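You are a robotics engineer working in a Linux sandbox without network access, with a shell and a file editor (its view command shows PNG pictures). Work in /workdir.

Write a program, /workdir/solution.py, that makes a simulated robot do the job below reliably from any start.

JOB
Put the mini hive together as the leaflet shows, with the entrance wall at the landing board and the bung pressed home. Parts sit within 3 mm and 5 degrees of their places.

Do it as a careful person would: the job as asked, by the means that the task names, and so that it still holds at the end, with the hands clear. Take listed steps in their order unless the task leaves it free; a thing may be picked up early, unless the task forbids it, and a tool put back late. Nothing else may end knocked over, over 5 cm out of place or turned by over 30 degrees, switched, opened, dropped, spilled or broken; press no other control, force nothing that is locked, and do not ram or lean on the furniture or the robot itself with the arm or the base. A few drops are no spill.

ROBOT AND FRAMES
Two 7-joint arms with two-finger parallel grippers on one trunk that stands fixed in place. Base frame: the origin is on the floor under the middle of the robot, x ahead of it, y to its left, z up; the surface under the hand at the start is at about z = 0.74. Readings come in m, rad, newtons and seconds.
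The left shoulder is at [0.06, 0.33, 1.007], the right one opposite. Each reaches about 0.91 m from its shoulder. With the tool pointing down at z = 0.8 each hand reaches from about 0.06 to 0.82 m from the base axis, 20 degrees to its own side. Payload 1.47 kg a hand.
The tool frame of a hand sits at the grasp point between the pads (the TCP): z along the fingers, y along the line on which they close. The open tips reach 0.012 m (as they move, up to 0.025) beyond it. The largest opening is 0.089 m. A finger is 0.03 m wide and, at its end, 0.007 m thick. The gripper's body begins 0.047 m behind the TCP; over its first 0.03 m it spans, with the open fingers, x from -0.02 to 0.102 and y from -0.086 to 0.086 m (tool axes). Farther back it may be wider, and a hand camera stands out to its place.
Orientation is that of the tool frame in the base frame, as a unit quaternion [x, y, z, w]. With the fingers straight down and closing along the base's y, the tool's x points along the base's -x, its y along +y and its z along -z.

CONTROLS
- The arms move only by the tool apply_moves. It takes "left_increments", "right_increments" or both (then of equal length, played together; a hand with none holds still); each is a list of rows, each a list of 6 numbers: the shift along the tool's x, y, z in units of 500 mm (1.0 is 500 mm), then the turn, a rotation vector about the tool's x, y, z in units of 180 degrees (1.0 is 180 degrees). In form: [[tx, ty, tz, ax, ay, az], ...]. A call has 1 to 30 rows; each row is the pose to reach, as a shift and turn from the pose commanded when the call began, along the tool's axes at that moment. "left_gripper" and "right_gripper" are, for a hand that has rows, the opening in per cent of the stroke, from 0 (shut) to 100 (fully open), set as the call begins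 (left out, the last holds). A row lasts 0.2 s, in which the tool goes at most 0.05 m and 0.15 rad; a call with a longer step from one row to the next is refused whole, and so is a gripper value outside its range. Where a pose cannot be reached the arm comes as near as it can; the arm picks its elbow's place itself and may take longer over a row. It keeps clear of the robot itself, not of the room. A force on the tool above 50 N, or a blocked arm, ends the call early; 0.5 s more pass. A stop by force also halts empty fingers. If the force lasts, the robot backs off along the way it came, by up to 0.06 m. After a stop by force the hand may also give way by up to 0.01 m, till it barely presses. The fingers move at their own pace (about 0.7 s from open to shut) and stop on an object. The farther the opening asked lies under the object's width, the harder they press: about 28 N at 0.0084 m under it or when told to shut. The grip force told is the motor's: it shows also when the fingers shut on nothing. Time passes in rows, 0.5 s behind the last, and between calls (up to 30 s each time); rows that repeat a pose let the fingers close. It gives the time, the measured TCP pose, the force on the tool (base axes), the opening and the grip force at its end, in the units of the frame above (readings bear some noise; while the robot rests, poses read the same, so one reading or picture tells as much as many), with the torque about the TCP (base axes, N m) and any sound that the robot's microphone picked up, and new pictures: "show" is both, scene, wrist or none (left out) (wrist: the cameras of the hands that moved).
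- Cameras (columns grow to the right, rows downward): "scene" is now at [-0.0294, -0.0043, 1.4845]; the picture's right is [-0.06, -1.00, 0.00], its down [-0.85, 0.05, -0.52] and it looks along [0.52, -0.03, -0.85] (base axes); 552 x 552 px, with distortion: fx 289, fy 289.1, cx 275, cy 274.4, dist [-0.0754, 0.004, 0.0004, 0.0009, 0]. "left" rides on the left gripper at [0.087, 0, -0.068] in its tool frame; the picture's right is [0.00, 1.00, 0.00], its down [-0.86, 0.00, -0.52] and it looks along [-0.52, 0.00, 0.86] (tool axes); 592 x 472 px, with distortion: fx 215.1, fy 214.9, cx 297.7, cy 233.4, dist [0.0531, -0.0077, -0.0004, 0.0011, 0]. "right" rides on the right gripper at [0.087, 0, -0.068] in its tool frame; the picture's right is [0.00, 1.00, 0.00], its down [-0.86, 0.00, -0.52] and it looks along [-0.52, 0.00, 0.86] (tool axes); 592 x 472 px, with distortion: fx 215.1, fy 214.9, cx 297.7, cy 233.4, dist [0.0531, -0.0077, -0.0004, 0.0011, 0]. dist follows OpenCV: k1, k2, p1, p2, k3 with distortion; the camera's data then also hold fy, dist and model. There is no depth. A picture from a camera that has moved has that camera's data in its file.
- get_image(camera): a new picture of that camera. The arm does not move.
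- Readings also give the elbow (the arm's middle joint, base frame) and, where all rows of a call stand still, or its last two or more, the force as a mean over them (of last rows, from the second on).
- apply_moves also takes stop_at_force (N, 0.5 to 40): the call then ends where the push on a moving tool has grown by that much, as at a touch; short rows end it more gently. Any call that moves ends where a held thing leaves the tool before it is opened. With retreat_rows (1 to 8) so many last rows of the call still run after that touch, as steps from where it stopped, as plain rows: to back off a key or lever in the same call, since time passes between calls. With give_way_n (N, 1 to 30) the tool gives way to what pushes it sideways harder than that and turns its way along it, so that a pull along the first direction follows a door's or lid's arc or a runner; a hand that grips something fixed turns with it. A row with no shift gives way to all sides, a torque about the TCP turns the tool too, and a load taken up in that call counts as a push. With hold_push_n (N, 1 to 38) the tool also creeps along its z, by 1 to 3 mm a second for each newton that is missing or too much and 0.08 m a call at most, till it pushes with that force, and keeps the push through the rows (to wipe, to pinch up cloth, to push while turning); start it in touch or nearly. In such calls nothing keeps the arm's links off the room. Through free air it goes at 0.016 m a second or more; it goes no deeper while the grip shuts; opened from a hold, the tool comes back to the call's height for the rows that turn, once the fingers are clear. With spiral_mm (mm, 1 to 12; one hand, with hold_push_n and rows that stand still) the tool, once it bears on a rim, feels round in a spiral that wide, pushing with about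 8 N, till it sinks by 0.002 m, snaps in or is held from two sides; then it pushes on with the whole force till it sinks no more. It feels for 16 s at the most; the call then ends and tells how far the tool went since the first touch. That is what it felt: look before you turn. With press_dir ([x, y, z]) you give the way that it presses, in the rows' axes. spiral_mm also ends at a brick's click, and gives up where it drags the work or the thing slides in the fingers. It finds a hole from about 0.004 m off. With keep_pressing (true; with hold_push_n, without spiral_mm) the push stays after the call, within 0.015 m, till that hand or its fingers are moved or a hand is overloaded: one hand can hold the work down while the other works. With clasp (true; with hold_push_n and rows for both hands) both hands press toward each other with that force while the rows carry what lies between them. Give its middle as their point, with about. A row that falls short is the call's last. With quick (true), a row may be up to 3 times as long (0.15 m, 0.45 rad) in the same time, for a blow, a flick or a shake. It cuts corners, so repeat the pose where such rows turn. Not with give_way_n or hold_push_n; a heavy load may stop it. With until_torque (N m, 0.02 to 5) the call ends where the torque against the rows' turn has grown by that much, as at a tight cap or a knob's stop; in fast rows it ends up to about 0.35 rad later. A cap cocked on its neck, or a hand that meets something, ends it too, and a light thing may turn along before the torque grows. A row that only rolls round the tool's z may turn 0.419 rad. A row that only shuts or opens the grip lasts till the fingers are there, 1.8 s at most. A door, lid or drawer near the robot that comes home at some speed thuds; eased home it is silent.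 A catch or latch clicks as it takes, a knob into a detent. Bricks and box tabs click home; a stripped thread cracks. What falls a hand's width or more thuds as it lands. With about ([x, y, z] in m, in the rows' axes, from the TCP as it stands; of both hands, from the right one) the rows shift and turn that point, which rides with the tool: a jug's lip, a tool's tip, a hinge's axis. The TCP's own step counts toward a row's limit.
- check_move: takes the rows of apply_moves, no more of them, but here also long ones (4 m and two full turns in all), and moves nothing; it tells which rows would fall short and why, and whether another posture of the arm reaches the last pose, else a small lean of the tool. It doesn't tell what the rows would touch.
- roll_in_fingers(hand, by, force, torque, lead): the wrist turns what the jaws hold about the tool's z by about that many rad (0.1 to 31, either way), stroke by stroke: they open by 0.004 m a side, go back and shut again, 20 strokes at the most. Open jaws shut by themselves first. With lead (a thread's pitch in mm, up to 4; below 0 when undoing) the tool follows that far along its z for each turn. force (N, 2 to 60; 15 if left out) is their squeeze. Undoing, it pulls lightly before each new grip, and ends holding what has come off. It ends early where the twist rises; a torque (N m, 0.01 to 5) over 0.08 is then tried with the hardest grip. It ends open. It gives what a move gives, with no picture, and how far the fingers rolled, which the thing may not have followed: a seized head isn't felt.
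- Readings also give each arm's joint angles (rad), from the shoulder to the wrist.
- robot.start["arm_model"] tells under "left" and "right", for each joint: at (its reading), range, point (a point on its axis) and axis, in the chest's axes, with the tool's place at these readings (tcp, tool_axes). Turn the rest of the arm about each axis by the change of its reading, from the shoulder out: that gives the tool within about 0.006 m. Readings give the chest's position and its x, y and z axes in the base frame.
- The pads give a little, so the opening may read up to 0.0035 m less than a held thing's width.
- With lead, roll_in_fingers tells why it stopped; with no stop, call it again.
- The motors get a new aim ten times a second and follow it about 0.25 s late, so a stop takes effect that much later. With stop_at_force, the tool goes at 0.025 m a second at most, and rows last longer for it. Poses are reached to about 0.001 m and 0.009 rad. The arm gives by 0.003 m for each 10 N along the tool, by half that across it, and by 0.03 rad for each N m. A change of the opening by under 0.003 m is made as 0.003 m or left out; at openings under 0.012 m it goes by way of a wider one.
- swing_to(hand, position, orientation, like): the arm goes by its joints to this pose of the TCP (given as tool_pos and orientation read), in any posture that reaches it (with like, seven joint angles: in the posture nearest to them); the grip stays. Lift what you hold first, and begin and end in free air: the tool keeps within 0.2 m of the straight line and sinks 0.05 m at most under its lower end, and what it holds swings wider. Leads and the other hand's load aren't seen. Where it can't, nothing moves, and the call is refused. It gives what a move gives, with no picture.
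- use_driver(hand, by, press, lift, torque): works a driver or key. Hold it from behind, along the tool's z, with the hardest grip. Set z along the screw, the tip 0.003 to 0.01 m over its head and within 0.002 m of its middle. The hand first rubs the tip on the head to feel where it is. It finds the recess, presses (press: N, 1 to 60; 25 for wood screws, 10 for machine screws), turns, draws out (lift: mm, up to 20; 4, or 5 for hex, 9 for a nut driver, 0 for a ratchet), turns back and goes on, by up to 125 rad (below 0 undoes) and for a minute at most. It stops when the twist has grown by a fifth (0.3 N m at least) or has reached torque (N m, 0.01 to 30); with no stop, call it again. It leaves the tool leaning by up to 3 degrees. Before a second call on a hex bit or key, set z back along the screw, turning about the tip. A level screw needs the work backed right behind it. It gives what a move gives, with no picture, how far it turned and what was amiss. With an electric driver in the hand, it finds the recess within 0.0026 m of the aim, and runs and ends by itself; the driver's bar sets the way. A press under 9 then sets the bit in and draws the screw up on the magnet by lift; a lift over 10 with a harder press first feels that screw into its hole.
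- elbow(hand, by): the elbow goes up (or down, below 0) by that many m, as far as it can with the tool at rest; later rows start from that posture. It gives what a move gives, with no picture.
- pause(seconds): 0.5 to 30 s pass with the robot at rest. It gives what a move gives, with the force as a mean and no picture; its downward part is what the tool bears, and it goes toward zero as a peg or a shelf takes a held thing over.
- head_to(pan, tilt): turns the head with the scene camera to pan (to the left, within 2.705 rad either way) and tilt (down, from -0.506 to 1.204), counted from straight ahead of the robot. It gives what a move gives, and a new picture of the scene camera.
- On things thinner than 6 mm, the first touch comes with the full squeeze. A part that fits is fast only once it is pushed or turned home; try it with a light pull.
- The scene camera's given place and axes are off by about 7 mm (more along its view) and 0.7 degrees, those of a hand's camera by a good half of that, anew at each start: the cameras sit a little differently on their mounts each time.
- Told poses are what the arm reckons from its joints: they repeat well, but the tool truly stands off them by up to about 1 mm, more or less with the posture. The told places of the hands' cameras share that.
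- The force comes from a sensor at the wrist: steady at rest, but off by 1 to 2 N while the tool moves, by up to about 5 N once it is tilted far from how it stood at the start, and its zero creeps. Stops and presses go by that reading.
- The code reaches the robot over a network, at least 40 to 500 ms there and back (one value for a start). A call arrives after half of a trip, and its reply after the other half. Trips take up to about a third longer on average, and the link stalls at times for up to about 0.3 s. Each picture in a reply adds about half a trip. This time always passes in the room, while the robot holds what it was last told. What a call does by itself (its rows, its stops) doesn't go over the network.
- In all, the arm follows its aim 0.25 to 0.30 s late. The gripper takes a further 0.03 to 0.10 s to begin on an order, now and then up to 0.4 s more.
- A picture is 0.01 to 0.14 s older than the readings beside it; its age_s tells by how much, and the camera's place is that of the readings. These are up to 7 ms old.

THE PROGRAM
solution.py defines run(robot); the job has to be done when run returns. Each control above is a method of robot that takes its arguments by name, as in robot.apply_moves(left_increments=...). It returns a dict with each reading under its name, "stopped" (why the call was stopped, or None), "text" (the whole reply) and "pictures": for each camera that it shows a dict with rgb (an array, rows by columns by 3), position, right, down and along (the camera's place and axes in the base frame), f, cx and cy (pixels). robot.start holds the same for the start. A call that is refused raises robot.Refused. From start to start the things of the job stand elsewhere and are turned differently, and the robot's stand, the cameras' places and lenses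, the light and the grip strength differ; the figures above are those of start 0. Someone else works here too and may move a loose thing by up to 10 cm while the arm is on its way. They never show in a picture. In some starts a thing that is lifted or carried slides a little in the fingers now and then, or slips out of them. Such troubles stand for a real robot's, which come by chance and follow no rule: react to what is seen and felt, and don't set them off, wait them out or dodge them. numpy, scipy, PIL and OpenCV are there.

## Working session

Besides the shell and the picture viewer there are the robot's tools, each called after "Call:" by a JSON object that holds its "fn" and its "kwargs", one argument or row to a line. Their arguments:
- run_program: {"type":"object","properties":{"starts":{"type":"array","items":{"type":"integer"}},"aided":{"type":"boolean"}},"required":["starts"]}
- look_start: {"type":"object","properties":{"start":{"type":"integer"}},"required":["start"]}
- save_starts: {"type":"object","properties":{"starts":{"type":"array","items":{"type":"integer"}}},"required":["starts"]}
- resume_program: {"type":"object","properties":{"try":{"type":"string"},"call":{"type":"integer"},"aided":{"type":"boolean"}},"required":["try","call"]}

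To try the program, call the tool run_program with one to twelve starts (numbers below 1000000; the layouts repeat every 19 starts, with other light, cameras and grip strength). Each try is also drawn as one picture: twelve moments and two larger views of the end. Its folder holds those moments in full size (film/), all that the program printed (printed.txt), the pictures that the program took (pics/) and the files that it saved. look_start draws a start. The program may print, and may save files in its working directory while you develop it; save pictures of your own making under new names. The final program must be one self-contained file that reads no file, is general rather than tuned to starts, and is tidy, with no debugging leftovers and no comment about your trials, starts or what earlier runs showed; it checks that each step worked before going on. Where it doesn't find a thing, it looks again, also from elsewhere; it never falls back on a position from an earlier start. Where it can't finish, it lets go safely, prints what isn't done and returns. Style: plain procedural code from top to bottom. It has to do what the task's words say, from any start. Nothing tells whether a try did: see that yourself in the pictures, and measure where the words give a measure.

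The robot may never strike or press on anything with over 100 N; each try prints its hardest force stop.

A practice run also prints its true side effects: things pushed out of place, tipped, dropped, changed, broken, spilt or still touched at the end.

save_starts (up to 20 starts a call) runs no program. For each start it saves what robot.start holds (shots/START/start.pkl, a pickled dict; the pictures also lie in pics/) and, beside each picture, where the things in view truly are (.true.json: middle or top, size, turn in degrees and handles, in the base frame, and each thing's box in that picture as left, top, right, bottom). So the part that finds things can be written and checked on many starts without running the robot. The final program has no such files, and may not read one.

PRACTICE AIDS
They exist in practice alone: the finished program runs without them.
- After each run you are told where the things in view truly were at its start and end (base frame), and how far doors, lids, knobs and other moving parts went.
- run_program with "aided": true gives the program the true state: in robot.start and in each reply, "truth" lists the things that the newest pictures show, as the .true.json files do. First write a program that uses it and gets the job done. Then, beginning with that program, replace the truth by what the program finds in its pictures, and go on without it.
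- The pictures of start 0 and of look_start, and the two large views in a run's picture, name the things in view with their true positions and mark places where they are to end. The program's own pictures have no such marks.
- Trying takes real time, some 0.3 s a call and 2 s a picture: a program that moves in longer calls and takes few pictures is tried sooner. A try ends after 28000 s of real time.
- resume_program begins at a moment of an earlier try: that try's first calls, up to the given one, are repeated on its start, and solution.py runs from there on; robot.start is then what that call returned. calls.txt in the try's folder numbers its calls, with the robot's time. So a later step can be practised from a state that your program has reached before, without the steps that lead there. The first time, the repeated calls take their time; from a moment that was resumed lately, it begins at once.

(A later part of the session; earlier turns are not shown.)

```bash
cd /workdir; cat src/c_vision.py src/d_search.py; cat dev/spy.py
```

```text
# ---------------------------------------------------------------- seeing

def new_view(picture, camera, blockers=()):
    """A picture without distortion, with its camera's told pose and the solids that ride before it."""
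    height, width = picture["rgb"].shape[:2]
    lens = np.array([[picture["f"], 0, picture["cx"]], [0, picture.get("fy", picture["f"]), picture["cy"]], [0, 0, 1]])
    bend = np.array(picture.get("dist", np.zeros(5)), float)
    cols, rows = cv2.initUndistortRectifyMap(lens, bend, None, lens, (width, height), cv2.CV_32FC1)
    image = cv2.remap(picture["rgb"].astype(np.float32), cols, rows, cv2.INTER_CUBIC, borderMode=cv2.BORDER_REPLICATE)
    told = shift(*picture["position"])
    told[:3, :3] = Rotation.from_matrix(np.array([picture["right"], picture["down"], picture["along"]]).T).as_matrix()
    return {"image": image.clip(0, 255), "inside": (cols > 2) & (cols < width - 3) & (rows > 2) & (rows < height - 3),
            "lens": lens, "told": told, "camera": camera, "own": np.eye(4), "blockers": list(blockers)}


def eye_of(world, view):
    return view["told"] @ world["mount"][view["camera"]] @ view["own"]


def project(view, eye, points):
    ahead = (points - eye[:3, 3]) @ eye[:3, :3]
    depth = np.where(ahead[..., 2:] > 0.01, ahead[..., 2:], 1e-6)
    return ahead[..., :2] / depth * view["lens"].diagonal()[:2] + view["lens"][:2, 2]


def in_picture(view, pixels):
    height, width = view["inside"].shape
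    cols = np.rint(pixels[..., 0].clip(0, width - 1)).astype(int)
    rows = np.rint(pixels[..., 1].clip(0, height - 1)).astype(int)
    return view["inside"][rows, cols] & (cols > 0) & (cols < width - 1) & (rows > 0) & (rows < height - 1)


def hidden(origin, points, bodies):
    """Which points lie behind one of the bodies, each given as (solids, pose)."""
    out = np.zeros(len(points), bool)
    for solids, pose in bodies:
        back = np.linalg.inv(pose)
        start, ends = placed(back, origin), placed(back, points)
        for body in solids:
            before = body["planes"][:, :3] @ start + body["planes"][:, 3]
            change = body["planes"][:, :3] @ (ends - start).T
            change[abs(change) < 1e-12] = 1e-12
            crossing = -before[:, None] / change
            enter = np.where(change < 0, crossing, 0).max(0)
            leave = np.where(change > 0, crossing, 1).min(0)
            out |= enter < leave
    return out


def bodies_of(world, leave_out=()):
    return [(t["shape"]["solids"], t["pose"]) for name, t in world["things"].items() if name not in leave_out]


def seen_edges(world, view, name, anywhere=False):
    """The points of a thing's edges that this view shows, in its own frame, and the edges' directions.

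    With anywhere, the picture's border and the fingers before the camera do not count.
    """
    thing, eye = world["things"][name], eye_of(world, view)
    pose, edges = thing["pose"], thing["shape"]["edges"]
    sight = unit(placed(np.linalg.inv(pose), eye[:3, 3]) - edges[:, 0])
    first, second = (edges[:, 2] * sight).sum(1), (edges[:, 3] * sight).sum(1)
    bend = (edges[:, 2] * edges[:, 3]).sum(1)
    shows = (np.maximum(first, second) > 0) & ((bend < 0.9) | (bend > 0.9999) | (first * second < 0))
    edges = edges[shows & (anywhere | in_picture(view, project(view, eye, placed(pose, edges[:, 0]))))]
    outward = unit(edges[:, 2] + edges[:, 3])
    points = placed(pose, edges[:, 0] + 0.4 * MM * outward)
    edges = edges[~hidden(eye[:3, 3], points, bodies_of(world) + ([] if anywhere else view["blockers"]))]
    return edges[:, 0], edges[:, 1]


def edge_pixels(view, eye, pose, points, directions):
    """Where edge points fall in the picture, and the edges' normals there."""
    pixels = project(view, eye, placed(pose, points))
    along = project(view, eye, placed(pose, points + MM * directions)) - pixels
    length = np.linalg.norm(along, axis=-1)
    along = unit(along)
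    return pixels, np.stack([-along[..., 1], along[..., 0]], -1), length


def find_steps(view, pixels, normals, reach):
    """Steps of colour across each edge point: the offsets in pixels and strengths of the four best."""
    offsets = np.arange(-reach - 1.5, reach + 1.6, 0.5)
    along = np.stack([normals[:, 1], -normals[:, 0]], -1)
    profile = 0
    for k in (-2, -1, 0, 1, 2):
        at = (pixels[:, None] + k * along[:, None] + offsets[None, :, None] * normals[:, None]).astype(np.float32)
        profile = profile + cv2.remap(view["image"], at[..., 0], at[..., 1], cv2.INTER_CUBIC) / 5
    slope = np.linalg.norm(profile[:, 4:] + profile[:, 3:-1] - profile[:, 1:-3] - profile[:, :-4], axis=2) / 3
    left, mid, right = slope[:, :-2], slope[:, 1:-1], slope[:, 2:]
    strength = np.where((mid > left) & (mid >= right), mid, 0)
    where = offsets[3:-3] + 0.25 * (left - right) / np.minimum(left - 2 * mid + right, -1e-6)
    best = np.argsort(-strength, axis=1)[:, :4]
    return np.take_along_axis(where, best, 1), np.take_along_axis(strength, best, 1)


def measure(world, view, name, reach):
    """Match a thing's edges with steps of colour within reach pixels."""
    points, directions = seen_edges(world, view, name)
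    pixels, normals, length = edge_pixels(view, eye_of(world, view), world["things"][name]["pose"], points, directions)
    keep = length > 0.25
    if keep.sum() < 5:
        return None
    offsets, strength = find_steps(view, pixels[keep], normals[keep], reach)
    trust = np.clip((strength - 1.5) / 6, 0, 1) * np.sqrt(strength / np.maximum(strength.max(1, keepdims=True), 1e-6))
    return {"view": view, "name": name, "points": points[keep], "normals": normals[keep], "trust": trust,
            "marks": (pixels[keep] * normals[keep]).sum(1, keepdims=True) + offsets,
            "share": np.minimum(length[keep] * 2.5 / 5, 1)}


def misfit(world, match, width):
    """Per edge point: the distance in pixels to the likeliest step, its weight, and its slope in space."""
    view, eye = match["view"], eye_of(world, match["view"])
    points = placed(world["things"][match["name"]]["pose"], match["points"])
    now = (project(view, eye, points) * match["normals"]).sum(1)
    slope = np.stack([((project(view, eye, points + 1e-5 * axis) * match["normals"]).sum(1) - now) / 1e-5 for axis in (X, Y, Z)], 1)
    off = match["marks"] - now[:, None]
    weight = match["trust"] / (1 + (off / width) ** 2) ** 2
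    best = weight.argmax(1)[:, None]
    return np.take_along_axis(off, best, 1)[:, 0], np.take_along_axis(weight, best, 1)[:, 0], points, slope


def twist_slope(pose, points, slope):
    return np.c_[slope @ pose[:3, :3], np.cross(points - pose[:3, 3], slope) @ pose[:3, :3]]


def fit(world, views, doubts, reaches=(5, 3), mounts=(), drifts=()):
    """Move the things named in doubts, each within its doubt, till their edges lie on the pictures'.

    The seats of the cameras named in mounts are found too, and the own error of each (view, doubt) in drifts.
    Returns, per thing, the share of its visible edges that the pictures bear out, and their amount.
    """
    unknowns = [(world["things"][name], "pose", firm) for name, firm in doubts.items()]
    slot = {name: k for k, name in enumerate(doubts)}
    for camera in mounts:
        slot[camera] = len(unknowns)
        unknowns.append((world["mount"], camera, doubt(5, 0.6)))
    for view, firm in drifts:
        slot[id(view)] = len(unknowns)
        unknowns.append((view, "own", firm))
    first = [holder[key].copy() if key == "pose" else np.eye(4) for holder, key, _ in unknowns]
    firmness = block_diag(*[firm for _, _, firm in unknowns])
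    for reach in reaches:
        matches = [m for m in (measure(world, v, name, reach) for v in views for name in doubts) if m]
        for width in np.geomspace(reach * 0.7, max(reach * 0.25, 0.7), 5):
            normal = firmness.copy()
            pull = -firmness @ np.concatenate([twist_between(a, holder[key]) for a, (holder, key, _) in zip(first, unknowns)])
            for match in matches:
                off, weight, points, slope = misfit(world, match, width)
                rows, slots = [twist_slope(world["things"][match["name"]]["pose"], points, slope)], [slot[match["name"]]]
                for key in (match["view"]["camera"], id(match["view"])):
                    if key in slot:
                        rows.append(-twist_slope(eye_of(world, match["view"]), points, slope))
                        slots.append(slot[key])
                rows, index = np.hstack(rows), np.concatenate([6 * k + np.arange(6) for k in slots])
                weighted = rows * (weight * match["share"] / width ** 2)[:, None]
                normal[np.ix_(index, index)] += weighted.T @ rows
                pull[index] += weighted.T @ off
            for (holder, key, _), step in zip(unknowns, np.linalg.solve(normal, pull).reshape(-1, 6)):
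                holder[key] = holder[key] @ twist_pose(step)
    found, total = dict.fromkeys(doubts, 0.0), dict.fromkeys(doubts, 0.0)
    for match in matches:
        found[match["name"]] += misfit(world, match, 1.5)[1] @ match["share"]
        total[match["name"]] += match["share"].sum()
    return {name: (found[name] / max(total[name], 1.0), total[name]) for name in doubts}


# ---------------------------------------------------------------- searching

def edge_maps(view, tolerance):
    """For eight directions: how much more clearly than usual an edge runs within tolerance pixels."""
    image = cv2.GaussianBlur(np.sqrt(view["image"] + 4), (0, 0), 0.9)
    right, down = (cv2.Sobel(image, cv2.CV_32F, dx, 1 - dx, scale=1 / 8) for dx in (1, 0))
    steps = [np.linalg.norm(right * np.cos(a) + down * np.sin(a), axis=2) for a in np.arange(8) * np.pi / 8]
    disc = cv2.getStructuringElement(cv2.MORPH_ELLIPSE, (2 * tolerance + 1,) * 2)
    maps = []
    for k in range(8):
        clear = (steps[k] - 2 * steps[k - 4]).clip(0).astype(np.float32)
        near = cv2.GaussianBlur(cv2.dilate(clear / (clear + 0.15), disc), (0, 0), 0.6 * tolerance)
        maps.append((near - cv2.blur(near, (41, 41))) * view["inside"])
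    return np.array(maps)


def grid(reach, step):
    """Shifts that fill a box of this reach along x, y and z."""
    return step * np.array(list(itertools.product(*(range(-round(r / step), round(r / step) + 1) for r in reach))))


def likely_poses(world, views, name, poses, shifts, tolerance, count):
    """Among all these poses under all these shifts, the few that the pictures' edges bear out best."""
    trial = {"mount": world["mount"], "things": {name: dict(world["things"][name])}}
    scores = np.zeros((len(poses), len(shifts)))
    for view in views:
        maps, eye = edge_maps(view, tolerance), eye_of(world, view)
        for k, pose in enumerate(poses):
            trial["things"][name]["pose"] = pose
            points, directions = seen_edges(trial, view, name, anywhere=True)
            thinned = np.linspace(0, len(points) - 1, min(len(points), 120)).astype(int)
            points, directions = points[thinned], directions[thinned]
            _, normals, length = edge_pixels(view, eye, pose, points, directions)
            turned = np.rint(np.arctan2(normals[:, 1], normals[:, 0]) * 8 / np.pi).astype(int) % 8
            to_pixels = eye[:3, :3] @ view["lens"].T
            at = ((placed(pose, points) - eye[:3, 3]) @ to_pixels).T.astype(np.float32)[:, None]
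            cols, rows, depth = at + (shifts @ to_pixels).T.astype(np.float32)[..., None]
            depth = depth.clip(1e-4)
            cols = (cols / depth + 0.5).clip(0, maps.shape[2] - 1).astype(np.int32)
            rows = (rows / depth + 0.5).clip(0, maps.shape[1] - 1).astype(np.int32)
            scores[k] += maps[turned, rows, cols] @ length.clip(0, 2) / max(length.clip(0, 2).sum(), 1e-6)
    best = []
    for flat in np.argsort(-scores, axis=None)[:400]:
        k, m = np.unravel_index(flat, scores.shape)
        pose = shift(*shifts[m]) @ poses[k]
        if all((abs(twist_between(other, pose)) > np.repeat((0.012, 0.25), 3)).any() for other in best):
            best.append(pose)
        if len(best) == count:
            break
    return best


def fits_from(world, views, name, poses, firm, reach):
    """Fit a thing from each of these poses; gives the ratings with the poses that came of it."""
    thing, results = world["things"][name], []
    for pose in poses:
        thing["pose"] = pose
        results.append((fit(world, views, {name: firm}, (reach, 3))[name], thing["pose"]))
    return results


def search(world, views, name, poses, shifts, firm, tolerance=2, count=4):
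    """Put a thing at the pose that fits the pictures best; returns how well it fits, as fit does."""
    likely = likely_poses(world, views, name, poses, shifts, tolerance, count)
    results = fits_from(world, views, name, likely, firm, 2 * tolerance + 1)
    rating, world["things"][name]["pose"] = max(results, key=lambda r: r[0][0] * r[0][1] / (r[0][1] + 15))
    return rating


def paint_map(world, view, name):
    """Above 0 where a picture shows a part's paint, below 0 where it does not, and 0 where that tells nothing."""
    paint, eye = PAINTS[PARTS[name][0]][0], eye_of(world, view)
    hue, saturation, _ = cv2.split(cv2.cvtColor(cv2.GaussianBlur(view["image"] / 255, (0, 0), 1), cv2.COLOR_RGB2HSV))
    rows, cols = np.mgrid[1:hue.shape[0]:3, 1:hue.shape[1]:3]
    ends = placed(eye, np.stack([cols, rows, np.ones_like(cols)], -1).reshape(-1, 3) @ np.linalg.inv(view["lens"]).T)
    unlike = ["hive floor"] + [other for other, (kind, _, _) in PARTS.items() if kind not in PAINTS or PAINTS[kind][0] != paint]
    covered, taken = (cv2.resize(hidden(eye[:3, 3], ends, bodies_of(world, ["board", name] + left_out) + view["blockers"])
                                 .reshape(rows.shape).astype(np.float32), hue.shape[::-1]) > 0 for left_out in ([], unlike))
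    painted = (hue > paint[0]) & (hue < paint[1]) & (saturation > paint[2])
    return np.where(painted, 1.0 * ~taken, -0.6 * ~covered) * view["inside"]


def box_faces(middle, half):
    """Points all over a box, and the outward area that each stands for."""
    points, areas = [], []
    for axis, side in itertools.product(np.eye(3), (-1, 1)):
        counts = np.where((axis > 0) | (half == half.min()), 1, 5)
        face = np.array(list(itertools.product(*((2 * np.arange(n) + 1) / n - 1 for n in counts)))) + side * axis
        points += list(middle + face * half)
        areas += [4 * side * axis * half.prod() / half / len(face)] * len(face)
    return np.array(points), np.array(areas)


def pixels_of(view, eye, poses, points):
    """For many poses at once: the columns, rows and depths of a thing's points."""
    to_pixels = (view["lens"] @ np.linalg.inv(eye)[:3] @ poses).astype(np.float32)
    cols, rows, depth = (to_pixels[..., :3] @ points.T.astype(np.float32) + to_pixels[..., 3:]).transpose(1, 0, 2)
    depth = depth.clip(0.05)
    return cols / depth, rows / depth, depth


def pick(maps, cols, rows, *layers):
    return maps[(*layers, (rows + 0.5).clip(0, maps.shape[-2] - 1).astype(int), (cols + 0.5).clip(0, maps.shape[-1] - 1).astype(int))]


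def support(view, eye, poses, edges, steps, faces, paints):
    """For many poses at once: how well a picture's edges and paint bear each one out."""
    seen_from = ((eye[:3, 3] - poses[:, :3, 3])[:, None] @ poses[:, :3, :3])[:, 0]
    distance = np.linalg.norm(seen_from, axis=1)
    cols, rows, _ = pixels_of(view, eye, poses, edges[:, 0])
    to_cols, to_rows, _ = pixels_of(view, eye, poses, edges[:, 0] + MM * edges[:, 1])
    turned = np.rint(np.arctan2(to_cols - cols, rows - to_rows) * 8 / np.pi).astype(int) % 8
    shows = np.maximum(*(seen_from @ edges[:, k].T - (edges[:, k] * edges[:, 0]).sum(1) for k in (2, 3))) > 0
    score = (pick(steps, cols, rows, turned) * shows).sum(1) / (shows.sum(1) + 10)
    if faces is not None:
        points, areas = faces
        facing = (seen_from @ areas.T - (areas * points).sum(1)).clip(0) / distance[:, None] / np.linalg.norm(areas, axis=1).sum()
        score += 2 * (pick(paints, *pixels_of(view, eye, poses, points)[:2]) * facing).sum(1)
    return score


def tumbled_poses(world, views, name, last, reach):
    """The likeliest poses of a part that lies anyhow within reach of where it was last.

    Random poses that rest on the board or the hive are thinned to the best and scattered again, ever more finely.
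    """
    body, kind, dice = world["things"][name]["shape"], PARTS[name][0], np.random.default_rng(0)
    middle, corners = (body["low"] + body["high"]) / 2, corners_of(body["solids"])
    edges = body["edges"][np.linspace(0, len(body["edges"]) - 1, 110).astype(int)]
    faces = box_faces(*np.array(PAINTS[kind][1:]) * MM) if kind in PAINTS else None
    paints = [paint_map(world, view, name) if faces else view["inside"] * 0.0 for view in views]
    hive = world["things"]["hive floor"]["pose"][:3, 3]
    places = np.c_[placed(last, middle)[:2] + dice.uniform(-reach, reach, (60000, 2)), dice.uniform(-0.01, 0.02, 60000)]
    places[::4, 2] = dice.uniform(0, 0.15, 15000)
    quaternions = dice.normal(size=(len(places), 4))
    quaternions[1::4, :2], places[1::4, 2] = 0, 0
    turns = Rotation.from_quat(quaternions)
    for spread in np.geomspace(1, 0.06, 12):
        poses = np.tile(np.eye(4), (len(places), 1, 1))
        poses[:, :3, :3] = turns.as_matrix()
        poses[:, :2, 3] = places[:, :2] - poses[:, :2, :3] @ middle
        poses[:, 2, 3] = hive[2] + places[:, 2] - (poses[:, 2, :3] @ corners.T).min(1)
        scores = sum(support(view, eye_of(world, view), poses, edges, edge_maps(view, round(2 + 5 * spread)), faces,
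                             cv2.GaussianBlur(paint, (0, 0), 2 + 4 * spread)) for view, paint in zip(views, paints))
        ceiling = np.where((abs(places[:, :2] - hive[:2]) < (0.1, 0.13)).all(1), 0.15, 0.02)
        scores[(places[:, 2] < -0.012) | (places[:, 2] > ceiling)] = -np.inf
        order, leaders = np.argsort(-scores)[:3000], []
        while len(order) and len(leaders) < 8 + 200 * spread:
            leaders.append(order[0])
            errors = pose_errors(poses[order[:1]].repeat(len(order), 0), poses[order])
            order = order[(np.linalg.norm(errors[:, :3], axis=1) > 0.015) | (np.linalg.norm(errors[:, 3:], axis=1) > 0.3)]
        parents = np.resize(leaders, 12000)
        scatter = spread * (np.arange(len(parents)) >= len(leaders))[:, None]
        places = places[parents] + dice.normal(0, 0.012, (len(parents), 3)) * scatter * (1, 1, 0.5)
        turns = Rotation.from_rotvec(dice.normal(0, 0.25, (len(parents), 3)) * scatter) * turns[parents]
    return poses[leaders[:8]]


def evidence(result):
    """By how much a fit's edges are borne out more often than not; standing upright counts for a little."""
    (share, amount), pose = result
    return amount * (share - 0.5 + 0.01 * pose[2, 2] + 0.03 * (pose[2, 2] > 0.99999))


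def search_tumbled(world, views, name, last, reach):
    """Like search, for a part that may lie on any side, but not where another one is. All its flips are tried."""
    body, ground = world["things"][name]["shape"], world["things"]["board"]["pose"][2, 3]
    middle, thin = shift(z=body["high"][2] / 2), np.eye(3)[np.argmin(body["high"] - body["low"])]
    results = fits_from(world, views, name, tumbled_poses(world, views, name, last, reach), doubt(5, 5, middle), 5)
    best = max(results, key=evidence)[1] @ middle
    flips = [best @ turn(thin * a * DEG) @ turn(Z * b * DEG) @ np.linalg.inv(middle) for a in (0, 90, 180, 270) for b in (0, 180)]
    results += fits_from(world, views, name, flips, doubt(5, 5, middle), 5)
    stands = [upright(pose @ middle, ground + middle[2, 3]) @ np.linalg.inv(middle) for _, pose in sorted(results, key=evidence)[-4:]]
    results += fits_from(world, views, name, stands, doubt((5, 5, 0.5), (0.03, 0.03, 5)), 5)
    for solids, other in bodies_of(world, ("board", name)):
        results = [r for r in results if np.median(gap_to(solids, placed(np.linalg.inv(other) @ r[1], body["edges"][:, 0]))) > 0.003]
    rating, pose = max(results, key=evidence, default=((0, 0), last))
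    if PARTS[name][0] == "short wall":
        pose = max((pose @ middle @ turn(X * a) @ np.linalg.inv(middle) for a in (0, np.pi)), key=lambda flip: flip[2, 2])
    world["things"][name]["pose"] = pose
    return rating


def packed_kit():
    """The work board with the hive floor and the parts in their holders, as one shape."""
    members = [(SHAPES["board"], np.eye(4)), (SHAPES["hive floor"], JIG)]
    members += [(SHAPES[kind], shift(*np.array(holder) * MM)) for kind, holder, _ in PARTS.values() if holder]
    solids = [solid(placed(pose, s["corners"]) / MM) for member, pose in members for s in member["solids"]]
    edges = np.concatenate([member["edges"] + np.outer((1, 0, 0, 0), pose[:3, 3]) for member, pose in members])
    return {"solids": solids, "edges": edges}


# ======== DEV ONLY ========
import pickle as _pk, time as _tm, os as _os, traceback as _tb
_L = open("log.txt", "w"); _S = {"calls": 0, "job": None, "truth": None, "t": 0, "depth": 0}; _REC = []
def _log(*a): print("%4d %5.0f" % (_S["calls"], _S["t"]), *a, file=_L, flush=True)
def _tw(a, b):
    t = twist_between(a, b); return "[%.1f %.1f %.1f | %.2f %.2f %.2f]" % (*(t[:3] / MM), *(t[3:] / DEG))
class _Spy:
    def __init__(s, r): s._r = r; s.start = r.start; s.Refused = r.Refused
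    def __getattr__(s, k):
        f = getattr(s._r, k)
        def g(**kw):
            _S["calls"] += 1
            try: r = f(**kw)
            except s.Refused as e: _log("   STOP refused", k, str(e)[:200]); raise
            _S["t"] = r.get("t", _S["t"])
            if r.get("truth"): _S["truth"] = r["truth"]
            if k == "swing_to": _log("   swing", kw["hand"])
            if r.get("stopped") and "as much as was asked" not in r["stopped"]: _log("   STOP", k, r["stopped"])
            for ln in r.get("text", "").split("\n"):
                if any(w in ln for w in ("sound", "heard", "reach", "click", "thud", "slid", "slip")): _log("   TEXT", ln[:200])
            return r
        return g
def _wrap(name, after):
    f = globals()[name]
    def g(*a, **k):
        pre = after(None, None, *a, **k) if getattr(after, "pre", 0) else None
        r = f(*a, **k); after(r, pre or {}, *a, **k); return r
    globals()[name] = g
_fit, _search, _look, _run = fit, search, look, run
def look(job, camera):
    v = _look(job, camera); v["call"] = _S["calls"]; _S["job"] = job; return v
def _rec(world, views, names):
    _REC.append({"poses": {n: t["pose"].copy() for n, t in world["things"].items()}, "mount": dict(world["mount"]), "names": list(names), "truth": _S["truth"], "plan": _S.get("plan"),
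                 "views": [{k: v.get(k) for k in ("call", "camera", "own", "blockers", "told")} for v in views]})
def fit(world, views, doubts, *a, **k):
    b = {n: world["things"][n]["pose"] for n in doubts}; r = _fit(world, views, doubts, *a, **k)
    if not _S["depth"]:
        _rec(world, views, doubts)
        for n in doubts: _log("   fit#%d" % (len(_REC) - 1), n, "q%.2f n%d" % r[n], _tw(b[n], world["things"][n]["pose"]))
        for v, _ in k.get("drifts", ()): _log("   own", _tw(np.eye(4), v["own"]))
    return r
def search(world, views, name, *a, **k):
    t = _tm.time(); _S["depth"] += 1; r = _search(world, views, name, *a, **k); _S["depth"] -= 1; _rec(world, views, [name]); p = world["things"][name]["pose"]
    _log("   search#%d" % (len(_REC) - 1), name, "q%.2f n%d" % r, (p[:3, 3] * 1e3).round(1), "yaw %.1f tilt %.1f" % (np.degrees(np.arctan2(p[1, 0], p[0, 0])), np.degrees(np.arccos(min(1, p[2, 2])))), "%.1fs" % (_tm.time() - t))
    return r
def _a_lower(r, pre, job, hand, goal, step, force):
    rd = job["reading"]; _log("   lower", "TOUCH" if r else "free", "left %.1f" % ((tool_of(job, hand)[2, 3] - goal[2, 3]) / MM), "step %.0f" % (step / MM), "F", rd[hand + "_wrist_force"], "M", rd[hand + "_moment"])
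_wrap("feel", _a_lower)
def _a_fing(r, pre, job, hand, o):
    if o < 0.088: _log("   fingers %.1f -> %.1f" % (o / MM, opening_of(job, hand) / MM), "F", job["reading"][hand + "_wrist_force"])
_wrap("set_fingers", _a_fing)
def _a_plan(r, pre, job, name, hand):
    if r is None: return _log("PLAN", name, hand, None)
    T = job["world"]["things"][name]["pose"] @ r["tool"]
    _log("PLAN", name, r["hand"], "cost %.1f lean %.0f" % (r["cost"], np.degrees(np.arccos(np.clip(-T[2, 2], -1, 1)))), "x", T[:3, 0].round(1), "tcp", (r["tool"][:3, 3] / MM).round())
_wrap("plan_setting_in", _a_plan)
def _a_stand(r, pre, job, name, hand):
    _a_plan(r, pre, job, name, hand)
    if r: _log("STAND w%.0f" % (r["width"] / MM), _tw(job["world"]["things"]["board"]["pose"], r["goal"]), "lean %.0f" % np.degrees(np.arccos(np.clip(-(r["goal"] @ r["tool"])[2, 2], -1, 1))))
_wrap("plan_standing_up", _a_stand)
def _quiet(fname, label):
    f = globals()[fname]
    def g(world, views, *a, **k):
        name = a[0] if a else "cork bung"
        t = _tm.time(); _S["depth"] += 1; r = f(world, views, *a, **k); _S["depth"] -= 1; _rec(world, views, [name]); p = world["things"][name]["pose"]
        sh = world["things"][name]["shape"]; c = placed(p, (sh["low"] + sh["high"]) / 2)
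        tr = [x for x in (_S["truth"] or []) if isinstance(x, dict) and "centre" in x]
        near = min(tr, key=lambda x: np.linalg.norm(c - x["centre"]), default=None)
        _log("   %s#%d" % (label, len(_REC) - 1), name, "q%.2f n%d" % r, (c * 1e3).round(1), "yaw %.1f tilt %.1f" % (np.degrees(np.arctan2(p[1, 0], p[0, 0])), np.degrees(np.arccos(np.clip(p[2, 2], -1, 1)))), "%.1fs" % (_tm.time() - t),
             *(("TRUE", near["name"], ((c - near["centre"]) * 1e3).round(1), near.get("tilt")) if near else ()))
        return r
    globals()[fname] = g
_quiet("search_tumbled", "TUMBLED"); _quiet("find_bung_tilt", "bungtilt")
def _a_sight(r, pre, job, name, plan):
    if "_t" not in plan: plan["_t"] = pre["t"]
    _log("   off seat", _tw(seat_of(job, name, plan) if "swivel" in plan else plan["goal"], job["world"]["things"][name]["pose"]), "" if pre["t"] is plan["tool"] else "SLID " + _tw(pre["t"], plan["tool"]))
_a_sight0 = _a_sight
def _a_sight(r, pre, job, name, plan):
    if pre is None: _S["plan"] = {"grip": plan["tool"].copy(), "tool": tool_of(job, plan["hand"])}
    return {"t": plan["tool"]} if pre is None else _a_sight0(r, pre, job, name, plan)
_a_sight.pre = 1
def _a_watch(r, pre, job, hand):
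    if _S.get("w") != (hand, job["post"][hand]): _log("WATCH", hand, job["post"][hand], _tw(job["world"]["things"]["hive floor"]["pose"], job["aim"][hand] @ shift(*CAMERA_SPOT)), np.round(job["reading"][hand + "_joint angles"], 1))
    _S["w"] = (hand, job["post"][hand])
_wrap("watch", _a_watch)
_M = Mishap
class Mishap(_M):
    def __init__(s, *a): _M.__init__(s, *a); _log("MISHAP", *a)
_wrap("sight", _a_sight)
def _a_home(r, pre, job, name, *a):
    s, p = seat_of(job, name, a[0]), job["world"]["things"][name]["pose"]
    _log("HOME" if r and not apart(s, p, 2.5, 3) else "NOT HOME", name, _tw(s, p))
_wrap("seen_on_hive", _a_home)
def _a_survey(r, pre, job):
    for c in HANDS: _log("mount", c, _tw(np.eye(4), job["world"]["mount"][c]))
    _log("board", _tw(np.eye(4), job["world"]["things"]["board"]["pose"]))
_wrap("survey", _a_survey)
_install, _survey = install, survey
_STATE = None
#STATE#
def install(job, name):
    if _STATE and name in _STATE["done"]: return True
    st = {k: v for k, v in job.items() if k not in ("robot", "reading", "world")}
    st["poses"] = {n: t["pose"] for n, t in job["world"]["things"].items()}; st["mount"] = job["world"]["mount"]; st["call"] = _S["calls"]
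    st["start"] = {k: v for k, v in job["robot"].start.items() if k not in ("pictures", "truth")}
    _pk.dump(st, open("state_%d.pkl" % list(PARTS).index(name), "wb")); _log("==== STATE", list(PARTS).index(name), name)
    return _install(job, name)
_DROP = {}
#DROP#
_take = take
def take(job, name, plan):
    _take(job, name, plan)
    rng = _S.setdefault("rng", np.random.default_rng(int(abs(job["robot"].start["left_tool_pos"][0]) * 1e4) + _DROP.get("seed", 0)))
    if rng.random() >= _DROP.pop(name, 0): return
    hand = plan["hand"]; here = job["aim"][hand]; to = at_height(plan["goal"] @ plan["tool"], plan["lift"])
    if rng.random() < 0.5:
        down = rng.uniform(0.0, 0.3) * carry_height(name); glide(job, hand, raised(here, -down)); how = "lift -%.0f" % (down / MM)
    else:
        d = rng.uniform(0.01, 0.1); glide(job, hand, between(here[None], to[None], min(1, d / np.linalg.norm((to - here)[:3, 3])))[0]); how = "traverse %.0f" % (d / MM)
    set_fingers(job, hand, plan["width"] + 0.002); job["robot"].pause(seconds=1.0); set_fingers(job, hand, plan["width"] + 0.006)
    raise Mishap("DROPPED %s %s" % (name, how))
if "skip" in _DROP:
    _inst2 = install
    def install(job, name):
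        try: return _inst2(job, name)
        except _M as e:
            _log("GAVE UP", name, e)
            if name in ("entrance wall", "plain long wall", "crown board"): raise
def survey(job):
    if not _STATE: return _survey(job)
    job["world"]["things"] = {n: {"shape": SHAPES[PARTS[n][0] if n in PARTS else n], "pose": p} for n, p in _STATE["poses"].items()}
    job["world"]["mount"] = _STATE["mount"]; job["aim"] = _STATE["aim"]; job["post"] = _STATE["post"]; _S["calls"] = _STATE["call"]
def run(robot):
    spy = _Spy(robot)
    if _STATE: spy.start = {**_STATE["start"], **robot.start}
    t = _tm.time()
    try: _run(spy)
    finally:
        _log("real %.0f s, cpu %.0f s" % (_tm.time() - t, _tm.process_time())); _pk.dump(_REC, open("rec.pkl", "wb"))
```

```bash
cd /workdir; cat solution.py | head -80; ls runs | tail -12; cat runs/022*/printed.txt | tail -30; cat dev/brief.py dev/acc.py dev/hs.py dev/gt8.py dev/sub.py
```

```text
import numpy as np
def run(robot):
    def show(tag, r):
        t = robot.get_image(camera="left").get("truth") or []
        print(tag, "t %.1f" % r["t"], np.round(np.array(r["right_tool_pos"]) * 1e3, 1), np.round(r["right_orientation"], 4), "F", r["right_wrist_force"], "M", r["right_moment"], [(x["name"][:5], x["centre"]) for x in t if x["name"] in ("crown board", "cork bung", "hive floor")], [l for l in r["text"].split("\n") if "heard" in l or "went" in l or "stopped" in l])
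    show("start", robot.start)
    from scipy.spatial.transform import Rotation
    R = Rotation.from_quat(robot.start["right_orientation"]); p = np.array(robot.start["right_tool_pos"])
    v = (np.array([0.06, -0.33, 0]) - p) * (1, 1, 0); v = 0.27 * v / np.linalg.norm(v) - (0, 0, 1); d = R.inv().apply(v / np.linalg.norm(v))
    show("push", robot.apply_moves(right_increments=[[0] * 6] * 20, hold_push_n=38, press_dir=d.tolist()))
    show("up", robot.apply_moves(right_increments=[[*(-d * 0.02 * k), 0, 0, 0] for k in range(1, 6)]))
018_start27
018_start29
018_start3
018_start31
018_start33
018_start35
018_start37
018_start7
019_start23
020_start23
021_start23
022_start23
start t 614.6 [ 641.2 -148.   923. ] [ 0.966 -0.258 -0.002  0.   ] F [-0.8, 0.1, 1.0] M [-0.05, -0.13, 0.03] [('crown', [0.642, -0.149, 0.888]), ('cork ', [0.642, -0.148, 0.889]), ('hive ', [0.622, -0.149, 0.813])] ["stopped in row 8 (right hand): the force on the tool changed by as much as was asked; the commanded pose now lies on the row's line, as far along as the tool got"]
push t 619.6 [ 640.2 -148.7  921.1] [ 0.966 -0.259  0.013 -0.012] F [-1.5, -1.5, 39.2] M [0.09, 0.16, 0.04] [('crown', [0.642, -0.149, 0.888]), ('cork ', [0.642, -0.149, 0.888]), ('hive ', [0.622, -0.149, 0.813])] ['heard: snap']
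up t 621.4 [ 645.  -146.8  937. ] [ 0.966 -0.258 -0.002 -0.001] F [-0.9, -0.1, 0.1] M [-0.01, -0.16, 0.02] [('crown', [0.642, -0.149, 0.888]), ('cork ', [0.642, -0.149, 0.888]), ('hive ', [0.622, -0.149, 0.813])] []
import sys,re,glob
for d in sorted(sum((glob.glob(f'/workdir/runs/{a}*') for a in sys.argv[1:]),[])):
    L=open(d+'/log.txt').read().split('\n'); out=[]; cur=None
    for l in L:
        b=l[11:].strip()
        if b.startswith('==== STATE'): cur={'n':b.split()[2],'tr':-1,'x':[],'p':''}; out.append(cur); continue
        if cur is None:
            if b.startswith(('MISHAP','STOP')): print('   ',b)
            continue
        if b.startswith('PLAN'):
            m=re.search(r'(left|right) cost ([\d.]+) lean (\d+)',b); cur['p']+=(m[1][0].upper()+m[3]) if m else '-'
        if b.startswith('off seat'): cur['tr']+=1
        if 'SLID' in b: cur['x'].append(b[b.index('SLID'):])
        if b.startswith(('MISHAP','STOP','NOT HOME')): cur['x'].append(b[:90])
        if b.startswith('TEXT'): cur['x'].append('reach' if 'reach' in b else b[5:40])
    print(d.split('/')[-1],L[-2][:60])
    print('   ',' '.join('%s:%s%s%s'%(c['n'],c['p'],'' if c['tr']==1 else 'x%d'%c['tr'],'' if not c['x'] else '{'+'; '.join(dict.fromkeys(c['x']))+'}') for c in out))
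# true errors of installed parts against the true hive floor (aided runs; truth is rounded to 1 mm)
import sys,glob,pickle,collections
import numpy as np
np.set_printoptions(precision=1,suppress=True,linewidth=170)
S={'entrance wall':[(-58,0,74.5)],'plain long wall':[(58,0,74.5)],'short wall':[(0,92,74.5),(0,-92,74.5)],'entrance gate':[(-79.1,0,42)],'wax frame':[(0,y,77) for y in (64,32,0,-32)],'frame feeder':[(0,-64,77)],'crown board':[(0,0,138)],'cork bung':[(0,0,138)],'hive roof':[(0,0,156.5)]}
E=collections.defaultdict(list)
for d in sorted(sum((glob.glob(f'/workdir/runs/{a}*') for a in sys.argv[1:]),[])):
    R=pickle.load(open(d+'/rec.pkl','rb')); last={}; hive=None
    for r in R:
        T=r['truth'] or []
        for t in T:
            if t['name']=='hive floor': hive=np.array(t['centre'])*1e3+(19.1,0,-63.5); hy=t['yaw']
        for t in T:
            if t['name'] in S and hive is not None:
                for k,s in enumerate(S[t['name']]):
                    e=np.array(t['centre'])*1e3-hive-s
                    if np.linalg.norm(e)<12: last[t['name'],k]=np.r_[e,(t['yaw']-hy+90)%180-90,t.get('tilt',0)]
    for (n,k),e in last.items(): E[n].append(e)
    print(d.split('/')[-1],len(last),' '.join('%s%s'%(n.split()[-1],last[n,0][:3]) for n in ('crown board','cork bung','hive roof') if (n,0) in last),'worst %.1f'%max(np.linalg.norm(e[:3]) for e in last.values()))
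for n,v in E.items():
    v=np.array(v); print('%-16s'%n,len(v),'mean',v.mean(0),'sd',v.std(0),'max',abs(v).max(0))
import sys,re,glob,collections
import numpy as np
np.set_printoptions(precision=2,suppress=True,linewidth=170)
D=collections.defaultdict(list)
for d in sorted(sum((glob.glob(f'/workdir/runs/{a}*') for a in sys.argv[1:]),[])):
    for l in open(d+'/log.txt'):
        m=re.search(r' HOME (.*) \[(.*)\]',l)
        if m and 'NOT' not in l:
            e=np.array([float(x) for x in m[2].replace('|','').split()]); e[5]=(e[5]+90)%180-90; D[m[1]].append(e)
for n,v in D.items():
    v=np.array(v); print('%-18s'%n,len(v),'mean',v.mean(0),'sd',v.std(0),'maxxy %.1f'%np.linalg.norm(v[:,:2],axis=1).max())
import sys,re,glob
K=sys.argv[1]
for d in sorted(sum((glob.glob(f'/workdir/runs/{a}*') for a in sys.argv[2:]),[])):
    L=[l[11:].strip() for l in open(d+'/log.txt')]; on=False; out=[]
    for l in L:
        if l.startswith('==== STATE'): on=l.split()[2]==K
        if not on: continue
        if l.startswith('PLAN'): out.append(re.sub(r'PLAN.*(left|right) cost.*lean (\d+) x (\[.*\]) tcp.*',r'\1 \2 \3',l))
        if l.startswith('off seat'): e=l.split('[')[1].split(']')[0].replace('|','').split(); out.append('(%s %s y%s)'%(e[0],e[1],e[5]))
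        if l.startswith('lower') and 'step 1' in l: out.append(l.split()[1][0]+l.split()[3]+(' F'+l.split('F ')[1].split(' M')[0] if 'free' in l else ''))
        if 'HOME' in l: out.append('=> ['+l.split('[')[1])
    print(d.split('/')[-1],' '.join(out))
def sub(path, pairs):
    path='/workdir/'+path; s=open(path).read()
    for a,b in pairs:
        assert s.count(a)==1,(path,a[:60],s.count(a))
        s=s.replace(a,b)
    open(path,'w').write(s)
```

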